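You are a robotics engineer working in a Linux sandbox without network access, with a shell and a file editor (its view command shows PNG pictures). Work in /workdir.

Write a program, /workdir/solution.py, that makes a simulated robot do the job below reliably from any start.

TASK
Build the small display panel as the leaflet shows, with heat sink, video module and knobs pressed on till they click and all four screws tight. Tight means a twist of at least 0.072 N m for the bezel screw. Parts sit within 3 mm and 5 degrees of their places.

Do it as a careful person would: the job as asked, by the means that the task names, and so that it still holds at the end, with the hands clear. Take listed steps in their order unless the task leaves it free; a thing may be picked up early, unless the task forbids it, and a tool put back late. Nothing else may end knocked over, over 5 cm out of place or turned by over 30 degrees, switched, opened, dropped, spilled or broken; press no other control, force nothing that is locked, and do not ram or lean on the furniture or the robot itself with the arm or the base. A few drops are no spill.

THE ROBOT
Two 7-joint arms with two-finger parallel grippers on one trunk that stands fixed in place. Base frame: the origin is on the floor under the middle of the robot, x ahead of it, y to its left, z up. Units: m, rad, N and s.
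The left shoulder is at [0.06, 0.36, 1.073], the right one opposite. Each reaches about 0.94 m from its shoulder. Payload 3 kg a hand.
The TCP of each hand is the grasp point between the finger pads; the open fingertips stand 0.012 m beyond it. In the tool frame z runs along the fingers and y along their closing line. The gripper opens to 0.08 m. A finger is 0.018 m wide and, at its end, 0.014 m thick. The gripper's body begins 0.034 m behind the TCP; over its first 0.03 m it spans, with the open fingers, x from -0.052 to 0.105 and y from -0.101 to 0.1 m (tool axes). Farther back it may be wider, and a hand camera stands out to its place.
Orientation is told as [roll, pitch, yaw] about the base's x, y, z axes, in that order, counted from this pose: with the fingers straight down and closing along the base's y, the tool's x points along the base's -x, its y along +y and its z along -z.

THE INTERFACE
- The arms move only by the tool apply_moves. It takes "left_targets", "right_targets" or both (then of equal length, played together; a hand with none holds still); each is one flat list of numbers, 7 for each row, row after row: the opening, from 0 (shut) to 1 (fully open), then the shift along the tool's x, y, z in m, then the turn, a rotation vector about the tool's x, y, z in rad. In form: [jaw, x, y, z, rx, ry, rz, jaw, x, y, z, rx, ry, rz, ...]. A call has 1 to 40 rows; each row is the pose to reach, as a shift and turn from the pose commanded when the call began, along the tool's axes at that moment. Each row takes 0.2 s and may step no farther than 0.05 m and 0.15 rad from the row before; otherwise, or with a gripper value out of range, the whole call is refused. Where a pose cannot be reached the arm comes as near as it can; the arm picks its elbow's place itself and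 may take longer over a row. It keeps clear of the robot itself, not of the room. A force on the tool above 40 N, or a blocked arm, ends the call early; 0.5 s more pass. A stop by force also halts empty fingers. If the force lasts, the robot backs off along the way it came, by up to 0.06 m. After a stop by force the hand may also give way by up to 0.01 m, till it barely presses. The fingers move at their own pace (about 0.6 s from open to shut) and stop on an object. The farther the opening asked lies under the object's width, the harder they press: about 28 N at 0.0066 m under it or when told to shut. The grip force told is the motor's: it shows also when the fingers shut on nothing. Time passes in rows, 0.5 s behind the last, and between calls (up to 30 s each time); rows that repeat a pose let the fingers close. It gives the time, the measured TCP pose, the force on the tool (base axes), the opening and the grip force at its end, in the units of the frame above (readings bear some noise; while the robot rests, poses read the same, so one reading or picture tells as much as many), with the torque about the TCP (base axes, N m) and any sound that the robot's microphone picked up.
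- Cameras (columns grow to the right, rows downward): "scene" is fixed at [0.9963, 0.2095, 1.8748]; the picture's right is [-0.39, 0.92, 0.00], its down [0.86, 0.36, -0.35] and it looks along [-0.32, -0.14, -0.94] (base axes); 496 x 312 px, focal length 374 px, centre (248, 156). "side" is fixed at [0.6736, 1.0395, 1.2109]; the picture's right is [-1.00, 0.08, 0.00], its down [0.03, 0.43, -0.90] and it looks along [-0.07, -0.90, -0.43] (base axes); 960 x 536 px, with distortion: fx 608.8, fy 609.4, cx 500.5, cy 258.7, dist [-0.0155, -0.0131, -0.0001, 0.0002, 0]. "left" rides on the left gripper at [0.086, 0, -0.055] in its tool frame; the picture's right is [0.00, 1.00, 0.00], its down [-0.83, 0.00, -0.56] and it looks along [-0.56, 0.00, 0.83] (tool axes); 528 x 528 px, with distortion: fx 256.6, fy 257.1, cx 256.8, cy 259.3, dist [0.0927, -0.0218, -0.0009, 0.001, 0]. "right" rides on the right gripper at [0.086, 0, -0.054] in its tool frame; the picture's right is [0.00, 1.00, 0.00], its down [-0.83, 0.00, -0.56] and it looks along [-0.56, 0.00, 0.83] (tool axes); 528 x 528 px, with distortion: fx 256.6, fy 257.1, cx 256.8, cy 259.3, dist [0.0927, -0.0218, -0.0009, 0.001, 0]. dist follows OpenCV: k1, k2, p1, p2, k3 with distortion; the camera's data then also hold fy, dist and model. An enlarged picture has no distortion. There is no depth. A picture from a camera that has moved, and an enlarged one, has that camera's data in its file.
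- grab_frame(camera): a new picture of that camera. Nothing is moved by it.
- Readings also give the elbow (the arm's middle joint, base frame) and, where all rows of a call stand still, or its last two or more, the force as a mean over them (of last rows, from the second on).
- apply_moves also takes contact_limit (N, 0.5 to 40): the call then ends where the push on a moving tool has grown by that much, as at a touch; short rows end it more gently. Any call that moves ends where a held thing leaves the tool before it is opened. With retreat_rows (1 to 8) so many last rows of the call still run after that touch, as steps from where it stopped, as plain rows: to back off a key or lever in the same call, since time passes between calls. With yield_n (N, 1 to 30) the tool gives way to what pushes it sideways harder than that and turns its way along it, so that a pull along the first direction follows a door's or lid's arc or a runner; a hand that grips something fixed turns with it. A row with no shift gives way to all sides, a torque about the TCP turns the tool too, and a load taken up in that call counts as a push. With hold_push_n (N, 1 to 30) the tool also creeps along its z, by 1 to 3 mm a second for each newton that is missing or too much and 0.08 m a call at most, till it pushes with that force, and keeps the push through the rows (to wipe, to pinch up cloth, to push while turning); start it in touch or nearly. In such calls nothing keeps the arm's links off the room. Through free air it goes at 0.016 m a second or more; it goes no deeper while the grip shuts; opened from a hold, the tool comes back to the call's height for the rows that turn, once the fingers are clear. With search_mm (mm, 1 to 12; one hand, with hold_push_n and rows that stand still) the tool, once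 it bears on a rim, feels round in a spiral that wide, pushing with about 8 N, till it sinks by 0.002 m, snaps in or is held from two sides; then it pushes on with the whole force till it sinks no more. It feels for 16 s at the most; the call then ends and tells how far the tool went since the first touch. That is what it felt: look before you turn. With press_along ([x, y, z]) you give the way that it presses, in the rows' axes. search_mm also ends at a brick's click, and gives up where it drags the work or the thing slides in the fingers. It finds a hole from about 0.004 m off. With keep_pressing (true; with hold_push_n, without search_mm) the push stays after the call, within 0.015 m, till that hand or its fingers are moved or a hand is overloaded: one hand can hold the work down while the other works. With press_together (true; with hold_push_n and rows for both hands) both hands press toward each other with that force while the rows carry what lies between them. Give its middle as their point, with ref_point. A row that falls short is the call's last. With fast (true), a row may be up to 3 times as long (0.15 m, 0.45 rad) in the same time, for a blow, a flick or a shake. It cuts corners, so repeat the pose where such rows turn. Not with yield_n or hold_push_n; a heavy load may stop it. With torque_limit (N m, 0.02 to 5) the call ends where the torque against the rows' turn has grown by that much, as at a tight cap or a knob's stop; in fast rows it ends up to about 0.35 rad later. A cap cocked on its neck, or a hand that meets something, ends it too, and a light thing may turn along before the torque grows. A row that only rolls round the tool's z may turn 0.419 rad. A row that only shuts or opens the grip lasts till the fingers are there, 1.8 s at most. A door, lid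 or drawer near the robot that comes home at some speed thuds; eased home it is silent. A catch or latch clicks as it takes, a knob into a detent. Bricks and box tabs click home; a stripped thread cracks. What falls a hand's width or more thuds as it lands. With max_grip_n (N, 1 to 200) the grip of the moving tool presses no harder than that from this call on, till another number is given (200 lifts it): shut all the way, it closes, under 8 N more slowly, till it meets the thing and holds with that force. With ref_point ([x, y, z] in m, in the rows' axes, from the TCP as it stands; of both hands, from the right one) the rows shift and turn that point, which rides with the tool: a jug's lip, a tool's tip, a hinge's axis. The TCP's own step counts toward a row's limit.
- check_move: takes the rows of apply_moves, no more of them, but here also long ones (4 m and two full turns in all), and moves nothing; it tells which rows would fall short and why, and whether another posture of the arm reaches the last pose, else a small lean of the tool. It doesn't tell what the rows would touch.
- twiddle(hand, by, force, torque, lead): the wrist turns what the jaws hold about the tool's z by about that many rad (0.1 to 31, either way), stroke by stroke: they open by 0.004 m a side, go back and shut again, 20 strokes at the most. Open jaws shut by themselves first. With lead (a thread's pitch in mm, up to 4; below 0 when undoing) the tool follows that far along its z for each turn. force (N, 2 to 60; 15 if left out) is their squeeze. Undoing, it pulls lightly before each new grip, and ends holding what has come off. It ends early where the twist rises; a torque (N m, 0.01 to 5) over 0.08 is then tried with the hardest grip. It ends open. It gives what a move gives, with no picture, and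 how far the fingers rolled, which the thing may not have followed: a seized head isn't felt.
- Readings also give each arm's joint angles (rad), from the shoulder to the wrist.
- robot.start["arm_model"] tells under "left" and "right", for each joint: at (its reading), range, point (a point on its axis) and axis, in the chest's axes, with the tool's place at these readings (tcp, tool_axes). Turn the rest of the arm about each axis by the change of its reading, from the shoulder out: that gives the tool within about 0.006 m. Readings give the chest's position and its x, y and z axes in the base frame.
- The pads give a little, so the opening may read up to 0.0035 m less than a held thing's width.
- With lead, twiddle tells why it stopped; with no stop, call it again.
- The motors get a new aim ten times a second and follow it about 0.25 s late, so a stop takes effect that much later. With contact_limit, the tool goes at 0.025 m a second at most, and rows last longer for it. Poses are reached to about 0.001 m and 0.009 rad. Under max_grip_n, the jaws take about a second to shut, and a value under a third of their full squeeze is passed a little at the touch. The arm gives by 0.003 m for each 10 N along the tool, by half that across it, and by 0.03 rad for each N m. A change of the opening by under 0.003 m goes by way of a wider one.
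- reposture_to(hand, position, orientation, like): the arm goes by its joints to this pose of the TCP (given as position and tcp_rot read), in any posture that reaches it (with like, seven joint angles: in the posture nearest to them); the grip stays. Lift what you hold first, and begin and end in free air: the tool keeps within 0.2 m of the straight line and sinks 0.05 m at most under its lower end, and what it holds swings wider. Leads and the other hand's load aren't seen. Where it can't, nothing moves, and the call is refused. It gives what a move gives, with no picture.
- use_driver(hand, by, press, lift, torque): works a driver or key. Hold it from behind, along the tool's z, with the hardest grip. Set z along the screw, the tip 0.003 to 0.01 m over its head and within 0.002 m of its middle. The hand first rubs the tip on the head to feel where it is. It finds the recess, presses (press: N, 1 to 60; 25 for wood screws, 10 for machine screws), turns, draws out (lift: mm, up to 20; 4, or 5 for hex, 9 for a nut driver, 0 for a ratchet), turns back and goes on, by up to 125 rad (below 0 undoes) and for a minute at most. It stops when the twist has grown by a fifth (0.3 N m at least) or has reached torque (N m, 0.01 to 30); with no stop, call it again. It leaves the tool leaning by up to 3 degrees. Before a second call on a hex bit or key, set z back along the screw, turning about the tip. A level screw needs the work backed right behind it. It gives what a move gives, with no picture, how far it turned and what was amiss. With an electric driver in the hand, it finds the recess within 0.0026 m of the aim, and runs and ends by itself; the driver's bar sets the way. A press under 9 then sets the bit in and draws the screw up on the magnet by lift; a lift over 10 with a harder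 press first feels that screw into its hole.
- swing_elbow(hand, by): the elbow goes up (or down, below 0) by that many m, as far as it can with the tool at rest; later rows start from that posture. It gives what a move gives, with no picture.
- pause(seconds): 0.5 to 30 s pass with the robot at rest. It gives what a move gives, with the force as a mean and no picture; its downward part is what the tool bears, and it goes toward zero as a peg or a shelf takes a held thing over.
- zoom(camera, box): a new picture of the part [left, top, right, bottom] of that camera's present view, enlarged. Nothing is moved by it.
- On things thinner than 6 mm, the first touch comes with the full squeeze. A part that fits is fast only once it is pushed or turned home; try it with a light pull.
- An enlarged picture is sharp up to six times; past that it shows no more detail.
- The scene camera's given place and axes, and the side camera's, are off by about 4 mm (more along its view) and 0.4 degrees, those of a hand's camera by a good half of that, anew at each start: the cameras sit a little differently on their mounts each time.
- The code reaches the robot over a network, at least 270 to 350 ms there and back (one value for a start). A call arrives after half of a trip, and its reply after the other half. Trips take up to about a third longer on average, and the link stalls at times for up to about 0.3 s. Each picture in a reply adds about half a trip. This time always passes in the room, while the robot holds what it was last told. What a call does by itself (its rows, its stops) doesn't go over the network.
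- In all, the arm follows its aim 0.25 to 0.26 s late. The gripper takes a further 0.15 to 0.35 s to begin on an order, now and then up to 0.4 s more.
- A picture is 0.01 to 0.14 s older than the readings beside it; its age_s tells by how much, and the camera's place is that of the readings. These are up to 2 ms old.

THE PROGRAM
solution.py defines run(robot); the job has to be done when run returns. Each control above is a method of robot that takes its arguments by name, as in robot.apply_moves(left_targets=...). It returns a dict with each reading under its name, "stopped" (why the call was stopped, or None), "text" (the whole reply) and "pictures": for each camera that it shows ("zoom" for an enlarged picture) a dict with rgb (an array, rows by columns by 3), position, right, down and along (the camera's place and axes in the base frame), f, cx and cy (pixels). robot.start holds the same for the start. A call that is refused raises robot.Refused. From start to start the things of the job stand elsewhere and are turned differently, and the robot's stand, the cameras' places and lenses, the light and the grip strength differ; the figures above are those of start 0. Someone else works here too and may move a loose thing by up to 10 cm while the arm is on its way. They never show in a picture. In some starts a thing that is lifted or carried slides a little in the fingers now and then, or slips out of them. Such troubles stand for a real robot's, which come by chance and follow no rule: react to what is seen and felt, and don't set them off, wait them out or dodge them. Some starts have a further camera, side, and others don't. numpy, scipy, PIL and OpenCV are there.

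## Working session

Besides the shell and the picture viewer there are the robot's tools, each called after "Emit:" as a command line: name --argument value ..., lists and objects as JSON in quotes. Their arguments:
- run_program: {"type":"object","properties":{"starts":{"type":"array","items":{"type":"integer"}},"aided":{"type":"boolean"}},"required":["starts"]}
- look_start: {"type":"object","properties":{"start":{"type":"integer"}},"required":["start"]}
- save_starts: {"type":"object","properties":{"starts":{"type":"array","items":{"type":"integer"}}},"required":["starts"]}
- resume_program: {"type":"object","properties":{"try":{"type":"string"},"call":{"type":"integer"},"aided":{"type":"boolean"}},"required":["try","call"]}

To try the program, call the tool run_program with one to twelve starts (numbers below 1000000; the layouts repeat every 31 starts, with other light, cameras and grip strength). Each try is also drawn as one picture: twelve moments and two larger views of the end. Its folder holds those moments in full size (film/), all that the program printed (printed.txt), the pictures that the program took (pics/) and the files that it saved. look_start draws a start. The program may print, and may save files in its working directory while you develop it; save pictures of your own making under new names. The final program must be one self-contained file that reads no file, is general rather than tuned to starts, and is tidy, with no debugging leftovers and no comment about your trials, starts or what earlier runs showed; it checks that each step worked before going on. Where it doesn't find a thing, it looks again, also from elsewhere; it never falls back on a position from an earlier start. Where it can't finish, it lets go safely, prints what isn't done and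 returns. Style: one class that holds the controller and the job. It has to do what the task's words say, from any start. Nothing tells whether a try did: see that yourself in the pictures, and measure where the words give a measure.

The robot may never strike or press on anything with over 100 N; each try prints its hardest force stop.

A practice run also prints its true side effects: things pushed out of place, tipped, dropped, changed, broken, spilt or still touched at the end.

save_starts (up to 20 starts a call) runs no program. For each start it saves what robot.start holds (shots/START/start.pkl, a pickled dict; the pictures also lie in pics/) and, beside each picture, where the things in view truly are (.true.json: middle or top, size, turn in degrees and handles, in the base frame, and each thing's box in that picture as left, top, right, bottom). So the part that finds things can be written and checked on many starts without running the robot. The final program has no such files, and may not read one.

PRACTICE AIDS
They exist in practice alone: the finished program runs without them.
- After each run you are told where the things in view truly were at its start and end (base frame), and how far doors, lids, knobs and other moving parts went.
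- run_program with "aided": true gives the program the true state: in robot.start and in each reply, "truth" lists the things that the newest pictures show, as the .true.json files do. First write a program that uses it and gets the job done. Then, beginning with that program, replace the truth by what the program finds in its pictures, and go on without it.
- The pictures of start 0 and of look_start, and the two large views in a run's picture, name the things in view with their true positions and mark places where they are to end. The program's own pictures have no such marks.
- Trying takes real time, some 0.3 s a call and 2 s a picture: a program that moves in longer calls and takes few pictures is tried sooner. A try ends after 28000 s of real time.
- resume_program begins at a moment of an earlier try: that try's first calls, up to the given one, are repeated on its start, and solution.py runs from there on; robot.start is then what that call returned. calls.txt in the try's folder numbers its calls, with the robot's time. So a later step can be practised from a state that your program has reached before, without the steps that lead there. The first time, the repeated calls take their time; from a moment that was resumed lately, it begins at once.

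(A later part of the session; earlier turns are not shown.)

Emit:
run_program --starts '[0,1,2,3,4,5,6,7,8,9]' --aided true

```text
start 0: the program ran to its end; ended at 51 s after 44 calls; force stops 0; side effects: none; picture: runs/019_start0/film.png
truly, at the start (base frame, m): main board middle [0.611, 0.381, 0.758], turned -98.0 degrees; round speaker middle [0.551, -0.069, 0.747], turned -165.0 degrees; display module middle [0.69, 0.371, 0.758], turned -98.0 degrees; panel bezel middle [0.83, 0.459, 0.762], turned -84.0 degrees; heat sink middle [0.561, -0.269, 0.752], turned -49.0 degrees; video module middle [0.631, -0.03, 0.747], turned -123.0 degrees; bezel screw middle [0.701, -0.425, 0.748], turned -65.0 degrees; bezel screw middle [0.557, 0.061, 0.748], turned 27.0 degrees; bezel screw middle [0.73, -0.394, 0.748], turned -153.0 degrees; bezel screw middle [0.554, -0.379, 0.748], turned 143.0 degrees; control knob middle [0.693, -0.285, 0.76], turned 97.0 degrees; control knob middle [0.628, -0.463, 0.749], turned -59.0 degrees; display rest middle [0.65, 0.376, 0.746], turned -98.0 degrees; small parts board middle [0.657, -0.224, 0.745], turned -83.0 degrees; panel housing middle [0.745, 0.09, 0.784], turned -90.0 degrees; electric cross screwdriver middle [0.864, -0.252, 0.899], turned -71.0 degrees
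truly, at the end (base frame, m): main board middle [0.611, 0.381, 0.758], turned -98.0 degrees; round speaker middle [0.551, -0.069, 0.747], turned -165.0 degrees; display module middle [0.69, 0.371, 0.758], turned -98.0 degrees; panel bezel middle [0.83, 0.459, 0.762], turned -84.0 degrees; heat sink middle [0.561, -0.269, 0.752], turned -49.0 degrees; video module middle [0.631, -0.03, 0.747], turned -123.0 degrees; bezel screw middle [0.701, -0.425, 0.748], turned -65.0 degrees; bezel screw middle [0.557, 0.061, 0.748], turned 27.0 degrees; bezel screw middle [0.73, -0.394, 0.748], turned -153.0 degrees; bezel screw middle [0.554, -0.379, 0.748], turned 143.0 degrees; control knob middle [0.693, -0.285, 0.76], turned 97.0 degrees; control knob middle [0.628, -0.463, 0.749], turned -59.0 degrees; electric cross screwdriver middle [0.864, -0.252, 0.899], turned -71.0 degrees; way bar (green end pushed in: it drives in; red: o middle [0.859, -0.253, 0.848], slid to 0.005 (shut -0.005, open 0.005); small parts board middle [0.657, -0.224, 0.745], turned -83.0 degrees; cross screwdriver middle [0.782, -0.24, 0.755], turned -90.0 degrees
truly, parts that move: way bar (green end pushed in: it drives in; red: o slides from -5 (shut) to 5 (open) mm: 5 at the start, 5 to 5 on the way, 5 at the end; electric cross screwdriver shaft turns from 0 (shut) to 360 (open) degrees: 0 at the start, 0 to 0 on the way, 0 at the end
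30

start 1: the program ran to its end; ended at 50 s after 52 calls; force stops 0; side effects: none; picture: runs/019_start1/film.png
truly, at the start (base frame, m): main board middle [0.597, 0.409, 0.758], turned -89.0 degrees; round speaker middle [0.674, -0.082, 0.747], turned -19.0 degrees; display module middle [0.677, 0.41, 0.758], turned -89.0 degrees; panel bezel middle [0.818, 0.398, 0.762], turned -100.0 degrees; heat sink middle [0.607, 0.062, 0.746], turned 113.0 degrees; video module middle [0.639, -0.442, 0.747], turned 77.0 degrees; bezel screw middle [0.541, -0.187, 0.748], turned 76.0 degrees; bezel screw middle [0.65, 0.045, 0.748], turned -165.0 degrees; bezel screw middle [0.549, -0.007, 0.748], turned 162.0 degrees; bezel screw middle [0.678, -0.379, 0.748], turned -24.0 degrees; control knob middle [0.604, -0.222, 0.76], turned -43.0 degrees; control knob middle [0.614, -0.043, 0.749], turned 24.0 degrees; display rest middle [0.637, 0.409, 0.746], turned -89.0 degrees; small parts board middle [0.655, -0.24, 0.745], turned -90.0 degrees; electric cross screwdriver middle [0.92, -0.207, 0.899], turned -82.0 degrees; bezel rest middle [0.818, 0.398, 0.749], turned -100.0 degrees
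truly, at the end (base frame, m): main board middle [0.597, 0.409, 0.758], turned -89.0 degrees; round speaker middle [0.674, -0.082, 0.747], turned -19.0 degrees; display module middle [0.677, 0.41, 0.758], turned -89.0 degrees; panel bezel middle [0.818, 0.398, 0.762], turned -100.0 degrees; heat sink middle [0.607, 0.062, 0.746], turned 113.0 degrees; video module middle [0.639, -0.442, 0.747], turned 77.0 degrees; bezel screw middle [0.541, -0.187, 0.748], turned 76.0 degrees; bezel screw middle [0.65, 0.045, 0.748], turned -165.0 degrees; bezel screw middle [0.549, -0.007, 0.748], turned 162.0 degrees; bezel screw middle [0.678, -0.379, 0.748], turned -24.0 degrees; control knob middle [0.604, -0.222, 0.76], turned -43.0 degrees; control knob middle [0.614, -0.043, 0.749], turned 24.0 degrees; electric cross screwdriver middle [0.92, -0.207, 0.899], turned -82.0 degrees; small parts board middle [0.655, -0.24, 0.745], turned -90.0 degrees; way bar (green end pushed in: it drives in; red: o middle [0.915, -0.207, 0.848], slid to 0.005 (shut -0.005, open 0.005); display rest middle [0.637, 0.409, 0.746], turned -89.0 degrees
truly, parts that move: way bar (green end pushed in: it drives in; red: o slides from -5 (shut) to 5 (open) mm: 5 at the start, 5 to 5 on the way, 5 at the end; electric cross screwdriver shaft turns from 0 (shut) to 360 (open) degrees: 0 at the start, 0 to 0 on the way, 0 at the end
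38

start 2: the program ran to its end; ended at 48 s after 51 calls; force stops 0; side effects: none; picture: runs/019_start2/film.png
truly, at the start (base frame, m): main board middle [0.56, 0.25, 0.758], turned -96.0 degrees; round speaker middle [0.511, -0.254, 0.747], turned 87.0 degrees; display module middle [0.639, 0.242, 0.758], turned -96.0 degrees; panel bezel middle [0.803, 0.295, 0.762], turned -100.0 degrees; heat sink middle [0.577, -0.22, 0.746], turned -115.0 degrees; video module middle [0.512, -0.546, 0.747], turned -161.0 degrees; bezel screw middle [0.52, -0.069, 0.748], turned 70.0 degrees; bezel screw middle [0.536, -0.148, 0.748], turned 48.0 degrees; bezel screw middle [0.592, -0.093, 0.748], turned 96.0 degrees; bezel screw middle [0.481, -0.385, 0.748], turned 177.0 degrees; control knob middle [0.666, -0.299, 0.76], turned -18.0 degrees; control knob middle [0.716, -0.531, 0.749], turned -173.0 degrees; display rest middle [0.599, 0.246, 0.746], turned -96.0 degrees; bezel rest middle [0.803, 0.295, 0.749], turned -100.0 degrees; small parts board middle [0.605, -0.39, 0.745], turned -90.0 degrees; electric cross screwdriver middle [0.831, -0.341, 0.899], turned -75.0 degrees
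truly, at the end (base frame, m): main board middle [0.56, 0.25, 0.758], turned -96.0 degrees; round speaker middle [0.511, -0.254, 0.747], turned 87.0 degrees; display module middle [0.639, 0.242, 0.758], turned -96.0 degrees; panel bezel middle [0.803, 0.295, 0.762], turned -100.0 degrees; heat sink middle [0.577, -0.22, 0.746], turned -115.0 degrees; video module middle [0.512, -0.546, 0.747], turned -161.0 degrees; bezel screw middle [0.52, -0.069, 0.748], turned 70.0 degrees; bezel screw middle [0.536, -0.148, 0.748], turned 48.0 degrees; bezel screw middle [0.592, -0.093, 0.748], turned 96.0 degrees; bezel screw middle [0.481, -0.385, 0.748], turned 177.0 degrees; control knob middle [0.666, -0.299, 0.76], turned -18.0 degrees; control knob middle [0.716, -0.531, 0.749], turned -173.0 degrees; electric cross screwdriver middle [0.831, -0.341, 0.899], turned -75.0 degrees; way bar (green end pushed in: it drives in; red: o middle [0.826, -0.342, 0.848], slid to 0.005 (shut -0.005, open 0.005); small parts board middle [0.605, -0.39, 0.745], turned -90.0 degrees; cross screwdriver middle [0.736, -0.338, 0.755], turned -89.0 degrees
truly, parts that move: way bar (green end pushed in: it drives in; red: o slides from -5 (shut) to 5 (open) mm: 5 at the start, 5 to 5 on the way, 5 at the end; electric cross screwdriver shaft turns from 0 (shut) to 360 (open) degrees: 0 at the start, 0 to 0 on the way, 0 at the end
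37

start 3: the program ran to its end; ended at 51 s after 52 calls; force stops 0; side effects: none; picture: runs/019_start3/film.png
truly, at the start (base frame, m): main board middle [0.613, 0.341, 0.758], turned -90.0 degrees; round speaker middle [0.595, -0.355, 0.758], turned 18.0 degrees; display module middle [0.693, 0.342, 0.758], turned -90.0 degrees; panel bezel middle [0.82, 0.359, 0.762], turned -84.0 degrees; heat sink middle [0.571, 0.026, 0.746], turned -56.0 degrees; video module middle [0.552, -0.17, 0.747], turned -40.0 degrees; bezel screw middle [0.616, 0.017, 0.748], turned 72.0 degrees; bezel screw middle [0.567, -0.024, 0.748], turned 70.0 degrees; bezel screw middle [0.748, -0.463, 0.748], turned -149.0 degrees; bezel screw middle [0.775, -0.477, 0.748], turned 172.0 degrees; control knob middle [0.661, -0.314, 0.76], turned -80.0 degrees; control knob middle [0.666, -0.129, 0.749], turned 167.0 degrees; display rest middle [0.653, 0.341, 0.746], turned -90.0 degrees; small parts board middle [0.655, -0.29, 0.745], turned -90.0 degrees; bezel rest middle [0.82, 0.359, 0.749], turned -84.0 degrees; cross screwdriver middle [0.799, -0.268, 0.755], turned -97.0 degrees
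truly, at the end (base frame, m): main board middle [0.613, 0.341, 0.758], turned -90.0 degrees; round speaker middle [0.595, -0.355, 0.758], turned 18.0 degrees; display module middle [0.693, 0.342, 0.758], turned -90.0 degrees; panel bezel middle [0.82, 0.359, 0.762], turned -84.0 degrees; heat sink middle [0.571, 0.026, 0.746], turned -56.0 degrees; video module middle [0.552, -0.17, 0.747], turned -40.0 degrees; bezel screw middle [0.616, 0.017, 0.748], turned 72.0 degrees; bezel screw middle [0.567, -0.024, 0.748], turned 70.0 degrees; bezel screw middle [0.748, -0.463, 0.748], turned -149.0 degrees; bezel screw middle [0.775, -0.477, 0.748], turned 172.0 degrees; control knob middle [0.661, -0.314, 0.76], turned -80.0 degrees; control knob middle [0.666, -0.129, 0.749], turned 167.0 degrees; electric cross screwdriver middle [0.901, -0.296, 0.899], turned -74.0 degrees; small parts board middle [0.655, -0.29, 0.745], turned -90.0 degrees; way bar (green end pushed in: it drives in; red: o middle [0.897, -0.298, 0.848], slid to 0.005 (shut -0.005, open 0.005); cross screwdriver middle [0.799, -0.268, 0.755], turned -97.0 degrees
truly, parts that move: way bar (green end pushed in: it drives in; red: o slides from -5 (shut) to 5 (open) mm: 5 at the start, 5 to 5 on the way, 5 at the end; electric cross screwdriver shaft turns from 0 (shut) to 360 (open) degrees: 0 at the start, 0 to 0 on the way, 0 at the end
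38

start 4: the program ran to its end; ended at 48 s after 49 calls; force stops 0; side effects: none; picture: runs/019_start4/film.png
truly, at the start (base frame, m): main board middle [0.628, 0.363, 0.758], turned -91.0 degrees; round speaker middle [0.552, -0.465, 0.747], turned 169.0 degrees; display module middle [0.708, 0.361, 0.758], turned -91.0 degrees; panel bezel middle [0.85, 0.314, 0.762], turned -87.0 degrees; heat sink middle [0.865, -0.038, 0.746], turned -167.0 degrees; video module middle [0.619, -0.124, 0.747], turned -140.0 degrees; bezel screw middle [0.546, -0.166, 0.748], turned 114.0 degrees; bezel screw middle [0.572, -0.105, 0.748], turned 83.0 degrees; bezel screw middle [0.815, -0.493, 0.748], turned 45.0 degrees; bezel screw middle [0.538, -0.07, 0.748], turned -116.0 degrees; control knob middle [0.544, -0.309, 0.749], turned -84.0 degrees; control knob middle [0.699, -0.407, 0.76], turned -16.0 degrees; small parts board middle [0.655, -0.34, 0.745], turned -90.0 degrees; cross screwdriver middle [0.831, -0.284, 0.755], turned -99.0 degrees; display rest middle [0.668, 0.362, 0.746], turned -91.0 degrees; panel housing middle [0.745, -0.01, 0.784], turned -90.0 degrees
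truly, at the end (base frame, m): main board middle [0.628, 0.363, 0.758], turned -91.0 degrees; round speaker middle [0.552, -0.465, 0.747], turned 169.0 degrees; display module middle [0.708, 0.361, 0.758], turned -91.0 degrees; panel bezel middle [0.85, 0.314, 0.762], turned -87.0 degrees; heat sink middle [0.865, -0.038, 0.746], turned -167.0 degrees; video module middle [0.619, -0.124, 0.747], turned -140.0 degrees; bezel screw middle [0.546, -0.166, 0.748], turned 114.0 degrees; bezel screw middle [0.572, -0.105, 0.748], turned 83.0 degrees; bezel screw middle [0.815, -0.493, 0.748], turned 45.0 degrees; bezel screw middle [0.538, -0.07, 0.748], turned -116.0 degrees; control knob middle [0.544, -0.309, 0.749], turned -84.0 degrees; control knob middle [0.699, -0.407, 0.76], turned -16.0 degrees; small parts board middle [0.655, -0.34, 0.745], turned -90.0 degrees; cross screwdriver middle [0.831, -0.284, 0.755], turned -99.0 degrees; electric cross screwdriver middle [0.967, -0.307, 0.899], turned -56.0 degrees; display rest middle [0.668, 0.362, 0.746], turned -91.0 degrees
truly, parts that move: way bar (green end pushed in: it drives in; red: o slides from -5 (shut) to 5 (open) mm: 5 at the start, 5 to 5 on the way, 5 at the end; electric cross screwdriver shaft turns from 0 (shut) to 360 (open) degrees: 0 at the start, 0 to 0 on the way, 0 at the end
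35

start 5: the program ran to its end; ended at 50 s after 49 calls; force stops 0; side effects: none; picture: runs/019_start5/film.png
truly, at the start (base frame, m): main board middle [0.608, 0.364, 0.758], turned -86.0 degrees; round speaker middle [0.607, -0.407, 0.755], turned 150.0 degrees; display module middle [0.687, 0.371, 0.758], turned -86.0 degrees; panel bezel middle [0.869, 0.407, 0.762], turned -78.0 degrees; heat sink middle [0.566, -0.059, 0.746], turned -129.0 degrees; video module middle [0.631, -0.172, 0.748], turned 91.0 degrees; bezel screw middle [0.566, 0.081, 0.748], turned -99.0 degrees; bezel screw middle [0.736, -0.149, 0.743], turned 98.0 degrees; bezel screw middle [0.559, -0.227, 0.748], turned 64.0 degrees; bezel screw middle [0.653, -0.063, 0.748], turned 145.0 degrees; control knob middle [0.659, -0.272, 0.76], turned 165.0 degrees; control knob middle [0.57, -0.481, 0.749], turned 155.0 degrees; panel housing middle [0.745, 0.04, 0.784], turned -90.0 degrees; small parts board middle [0.655, -0.29, 0.745], turned -90.0 degrees; electric cross screwdriver middle [0.893, -0.276, 0.899], turned -104.0 degrees; way bar (green end pushed in: it drives in; red: o middle [0.888, -0.275, 0.848], slid to 0.005 (shut -0.005, open 0.005)
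truly, at the end (base frame, m): main board middle [0.608, 0.364, 0.758], turned -86.0 degrees; round speaker middle [0.607, -0.407, 0.755], turned 150.0 degrees; display module middle [0.687, 0.371, 0.758], turned -86.0 degrees; panel bezel middle [0.869, 0.407, 0.762], turned -78.0 degrees; heat sink middle [0.566, -0.059, 0.746], turned -129.0 degrees; video module middle [0.631, -0.172, 0.748], turned 91.0 degrees; bezel screw middle [0.566, 0.081, 0.748], turned -99.0 degrees; bezel screw middle [0.736, -0.149, 0.743], turned 98.0 degrees; bezel screw middle [0.559, -0.227, 0.748], turned 64.0 degrees; bezel screw middle [0.653, -0.063, 0.748], turned 145.0 degrees; control knob middle [0.659, -0.272, 0.76], turned 165.0 degrees; control knob middle [0.57, -0.481, 0.749], turned 155.0 degrees; electric cross screwdriver middle [0.893, -0.276, 0.899], turned -104.0 degrees; way bar (green end pushed in: it drives in; red: o middle [0.888, -0.275, 0.848], slid to 0.005 (shut -0.005, open 0.005); small parts board middle [0.655, -0.29, 0.745], turned -90.0 degrees; cross screwdriver middle [0.78, -0.314, 0.755], turned -93.0 degrees
truly, parts that move: way bar (green end pushed in: it drives in; red: o slides from -5 (shut) to 5 (open) mm: 5 at the start, 5 to 5 on the way, 5 at the end; electric cross screwdriver shaft turns from 0 (shut) to 360 (open) degrees: 0 at the start, 0 to 0 on the way, 0 at the end
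35

start 6: the program ran to its end; ended at 54 s after 53 calls; force stops 0; side effects: none; picture: runs/019_start6/film.png
truly, at the start (base frame, m): main board middle [0.618, 0.404, 0.758], turned -92.0 degrees; round speaker middle [0.621, 0.026, 0.747], turned 40.0 degrees; display module middle [0.698, 0.401, 0.758], turned -92.0 degrees; panel bezel middle [0.837, 0.467, 0.762], turned -87.0 degrees; heat sink middle [0.856, -0.091, 0.746], turned 136.0 degrees; video module middle [0.613, -0.047, 0.747], turned 108.0 degrees; bezel screw middle [0.574, -0.105, 0.748], turned 145.0 degrees; bezel screw middle [0.729, -0.424, 0.748], turned -131.0 degrees; bezel screw middle [0.662, -0.467, 0.748], turned -21.0 degrees; bezel screw middle [0.764, -0.285, 0.748], turned 92.0 degrees; control knob middle [0.895, 0.085, 0.749], turned -35.0 degrees; control knob middle [0.733, -0.115, 0.749], turned 166.0 degrees; small parts board middle [0.655, -0.24, 0.745], turned -90.0 degrees; display rest middle [0.658, 0.403, 0.746], turned -92.0 degrees; panel housing middle [0.745, 0.09, 0.784], turned -90.0 degrees; cross screwdriver middle [0.838, -0.253, 0.755], turned -109.0 degrees
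truly, at the end (base frame, m): main board middle [0.618, 0.404, 0.758], turned -92.0 degrees; round speaker middle [0.621, 0.026, 0.747], turned 40.0 degrees; display module middle [0.698, 0.401, 0.758], turned -92.0 degrees; panel bezel middle [0.837, 0.467, 0.762], turned -87.0 degrees; heat sink middle [0.856, -0.091, 0.746], turned 136.0 degrees; video module middle [0.613, -0.047, 0.747], turned 108.0 degrees; bezel screw middle [0.574, -0.105, 0.748], turned 145.0 degrees; bezel screw middle [0.729, -0.424, 0.748], turned -131.0 degrees; bezel screw middle [0.662, -0.467, 0.748], turned -21.0 degrees; bezel screw middle [0.764, -0.285, 0.748], turned 92.0 degrees; control knob middle [0.895, 0.085, 0.749], turned -35.0 degrees; control knob middle [0.733, -0.115, 0.749], turned 166.0 degrees; small parts board middle [0.655, -0.24, 0.745], turned -90.0 degrees; display rest middle [0.658, 0.403, 0.746], turned -92.0 degrees; electric cross screwdriver middle [0.97, -0.204, 0.899], turned -97.0 degrees; cross screwdriver middle [0.838, -0.253, 0.755], turned -109.0 degrees
truly, parts that move: way bar (green end pushed in: it drives in; red: o slides from -5 (shut) to 5 (open) mm: 5 at the start, 5 to 5 on the way, 5 at the end; electric cross screwdriver shaft turns from 0 (shut) to 360 (open) degrees: 0 at the start, 0 to 0 on the way, 0 at the end
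39

start 7: the program ran to its end; ended at 48 s after 49 calls; force stops 0; side effects: none; picture: runs/019_start7/film.png
truly, at the start (base frame, m): main board middle [0.643, 0.404, 0.758], turned -85.0 degrees; round speaker middle [0.678, -0.107, 0.747], turned 62.0 degrees; display module middle [0.722, 0.411, 0.758], turned -85.0 degrees; panel bezel middle [0.861, 0.404, 0.762], turned -82.0 degrees; heat sink middle [0.607, 0.077, 0.746], turned -106.0 degrees; video module middle [0.753, -0.24, 0.753], turned -90.0 degrees; bezel screw middle [0.686, 0.085, 0.748], turned -11.0 degrees; bezel screw middle [0.603, -0.313, 0.748], turned -4.0 degrees; bezel screw middle [0.759, -0.379, 0.748], turned 22.0 degrees; bezel screw middle [0.709, -0.399, 0.748], turned -117.0 degrees; control knob middle [0.655, 0.022, 0.749], turned -177.0 degrees; control knob middle [0.85, -0.099, 0.749], turned 177.0 degrees; small parts board middle [0.705, -0.24, 0.745], turned -90.0 degrees; display rest middle [0.682, 0.407, 0.746], turned -85.0 degrees; cross screwdriver middle [0.84, -0.241, 0.755], turned -79.0 degrees; electric cross screwdriver middle [0.937, -0.111, 0.899], turned -86.0 degrees
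truly, at the end (base frame, m): main board middle [0.643, 0.404, 0.758], turned -85.0 degrees; round speaker middle [0.678, -0.107, 0.747], turned 62.0 degrees; display module middle [0.722, 0.411, 0.758], turned -85.0 degrees; panel bezel middle [0.861, 0.404, 0.762], turned -82.0 degrees; heat sink middle [0.607, 0.077, 0.746], turned -106.0 degrees; video module middle [0.753, -0.24, 0.753], turned -90.0 degrees; bezel screw middle [0.686, 0.085, 0.748], turned -11.0 degrees; bezel screw middle [0.603, -0.313, 0.748], turned -4.0 degrees; bezel screw middle [0.759, -0.379, 0.748], turned 22.0 degrees; bezel screw middle [0.709, -0.399, 0.748], turned -117.0 degrees; control knob middle [0.655, 0.022, 0.749], turned -177.0 degrees; control knob middle [0.85, -0.099, 0.749], turned 177.0 degrees; electric cross screwdriver middle [0.937, -0.111, 0.899], turned -86.0 degrees; way bar (green end pushed in: it drives in; red: o middle [0.932, -0.112, 0.848], slid to 0.005 (shut -0.005, open 0.005); small parts board middle [0.705, -0.24, 0.745], turned -90.0 degrees; cross screwdriver middle [0.84, -0.241, 0.755], turned -79.0 degrees
truly, parts that move: way bar (green end pushed in: it drives in; red: o slides from -5 (shut) to 5 (open) mm: 5 at the start, 5 to 5 on the way, 5 at the end; electric cross screwdriver shaft turns from 0 (shut) to 360 (open) degrees: 0 at the start, 0 to 0 on the way, 0 at the end
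35

start 8: the program ran to its end; ended at 53 s after 53 calls; force stops 0; side effects: none; picture: runs/019_start8/film.png
truly, at the start (base frame, m): main board middle [0.543, 0.364, 0.758], turned -92.0 degrees; round speaker middle [0.495, -0.298, 0.747], turned 13.0 degrees; display module middle [0.623, 0.361, 0.758], turned -92.0 degrees; panel bezel middle [0.745, 0.331, 0.762], turned -92.0 degrees; heat sink middle [0.571, -0.104, 0.746], turned -25.0 degrees; video module middle [0.788, -0.128, 0.747], turned 157.0 degrees; bezel screw middle [0.59, 0.025, 0.748], turned 109.0 degrees; bezel screw middle [0.535, 0.008, 0.748], turned 61.0 degrees; bezel screw middle [0.499, -0.077, 0.748], turned 174.0 degrees; bezel screw middle [0.734, -0.463, 0.748], turned 33.0 degrees; control knob middle [0.639, -0.437, 0.749], turned -48.0 degrees; control knob middle [0.518, -0.132, 0.749], turned -180.0 degrees; electric cross screwdriver middle [0.814, -0.308, 0.899], turned -83.0 degrees; display rest middle [0.583, 0.362, 0.746], turned -92.0 degrees; way bar (green end pushed in: it drives in; red: o middle [0.809, -0.308, 0.848], slid to 0.005 (shut -0.005, open 0.005); small parts board middle [0.6, -0.281, 0.745], turned -87.0 degrees
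truly, at the end (base frame, m): main board middle [0.543, 0.364, 0.758], turned -92.0 degrees; round speaker middle [0.495, -0.298, 0.747], turned 13.0 degrees; display module middle [0.623, 0.361, 0.758], turned -92.0 degrees; panel bezel middle [0.745, 0.331, 0.762], turned -92.0 degrees; heat sink middle [0.571, -0.104, 0.746], turned -25.0 degrees; video module middle [0.788, -0.128, 0.747], turned 157.0 degrees; bezel screw middle [0.59, 0.025, 0.748], turned 109.0 degrees; bezel screw middle [0.535, 0.008, 0.748], turned 61.0 degrees; bezel screw middle [0.499, -0.077, 0.748], turned 174.0 degrees; bezel screw middle [0.734, -0.463, 0.748], turned 33.0 degrees; control knob middle [0.639, -0.437, 0.749], turned -48.0 degrees; control knob middle [0.518, -0.132, 0.749], turned -180.0 degrees; electric cross screwdriver middle [0.814, -0.308, 0.899], turned -83.0 degrees; way bar (green end pushed in: it drives in; red: o middle [0.809, -0.308, 0.848], slid to 0.005 (shut -0.005, open 0.005); small parts board middle [0.6, -0.281, 0.745], turned -87.0 degrees; display rest middle [0.583, 0.362, 0.746], turned -92.0 degrees
truly, parts that move: way bar (green end pushed in: it drives in; red: o slides from -5 (shut) to 5 (open) mm: 5 at the start, 5 to 5 on the way, 5 at the end; electric cross screwdriver shaft turns from 0 (shut) to 360 (open) degrees: 0 at the start, 0 to 0 on the way, 0 at the end
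39

start 9: the program ran to its end; ended at 47 s after 47 calls; force stops 0; side effects: none; picture: runs/019_start9/film.png
truly, at the start (base frame, m): main board middle [0.508, 0.35, 0.758], turned -87.0 degrees; round speaker middle [0.446, -0.28, 0.747], turned -78.0 degrees; display module middle [0.588, 0.355, 0.758], turned -87.0 degrees; panel bezel middle [0.733, 0.306, 0.762], turned -81.0 degrees; heat sink middle [0.488, -0.524, 0.746], turned -106.0 degrees; video module middle [0.703, -0.539, 0.747], turned -74.0 degrees; bezel screw middle [0.755, -0.106, 0.748], turned 29.0 degrees; bezel screw middle [0.455, -0.402, 0.748], turned 100.0 degrees; bezel screw middle [0.451, -0.349, 0.748], turned 66.0 degrees; bezel screw middle [0.447, -0.469, 0.748], turned -52.0 degrees; control knob middle [0.482, -0.173, 0.749], turned -83.0 degrees; control knob middle [0.505, -0.257, 0.76], turned 172.0 degrees; electric cross screwdriver middle [0.782, -0.187, 0.899], turned -90.0 degrees; display rest middle [0.548, 0.352, 0.746], turned -87.0 degrees; small parts board middle [0.561, -0.341, 0.745], turned -89.0 degrees; way bar (green end pushed in: it drives in; red: o middle [0.777, -0.187, 0.848], slid to 0.005 (shut -0.005, open 0.005)
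truly, at the end (base frame, m): main board middle [0.508, 0.35, 0.758], turned -87.0 degrees; round speaker middle [0.446, -0.28, 0.747], turned -78.0 degrees; display module middle [0.588, 0.355, 0.758], turned -87.0 degrees; panel bezel middle [0.733, 0.306, 0.762], turned -81.0 degrees; heat sink middle [0.488, -0.524, 0.746], turned -106.0 degrees; video module middle [0.703, -0.539, 0.747], turned -74.0 degrees; bezel screw middle [0.755, -0.106, 0.748], turned 29.0 degrees; bezel screw middle [0.455, -0.402, 0.748], turned 100.0 degrees; bezel screw middle [0.451, -0.349, 0.748], turned 66.0 degrees; bezel screw middle [0.447, -0.469, 0.748], turned -52.0 degrees; control knob middle [0.482, -0.173, 0.749], turned -83.0 degrees; control knob middle [0.505, -0.257, 0.76], turned 172.0 degrees; electric cross screwdriver middle [0.782, -0.187, 0.899], turned -90.0 degrees; way bar (green end pushed in: it drives in; red: o middle [0.777, -0.187, 0.848], slid to 0.005 (shut -0.005, open 0.005); display rest middle [0.548, 0.352, 0.746], turned -87.0 degrees; small parts board middle [0.561, -0.341, 0.745], turned -89.0 degrees
truly, parts that move: way bar (green end pushed in: it drives in; red: o slides from -5 (shut) to 5 (open) mm: 5 at the start, 5 to 5 on the way, 5 at the end; electric cross screwdriver shaft turns from 0 (shut) to 360 (open) degrees: 0 at the start, 0 to 0 on the way, 0 at the end
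33
```

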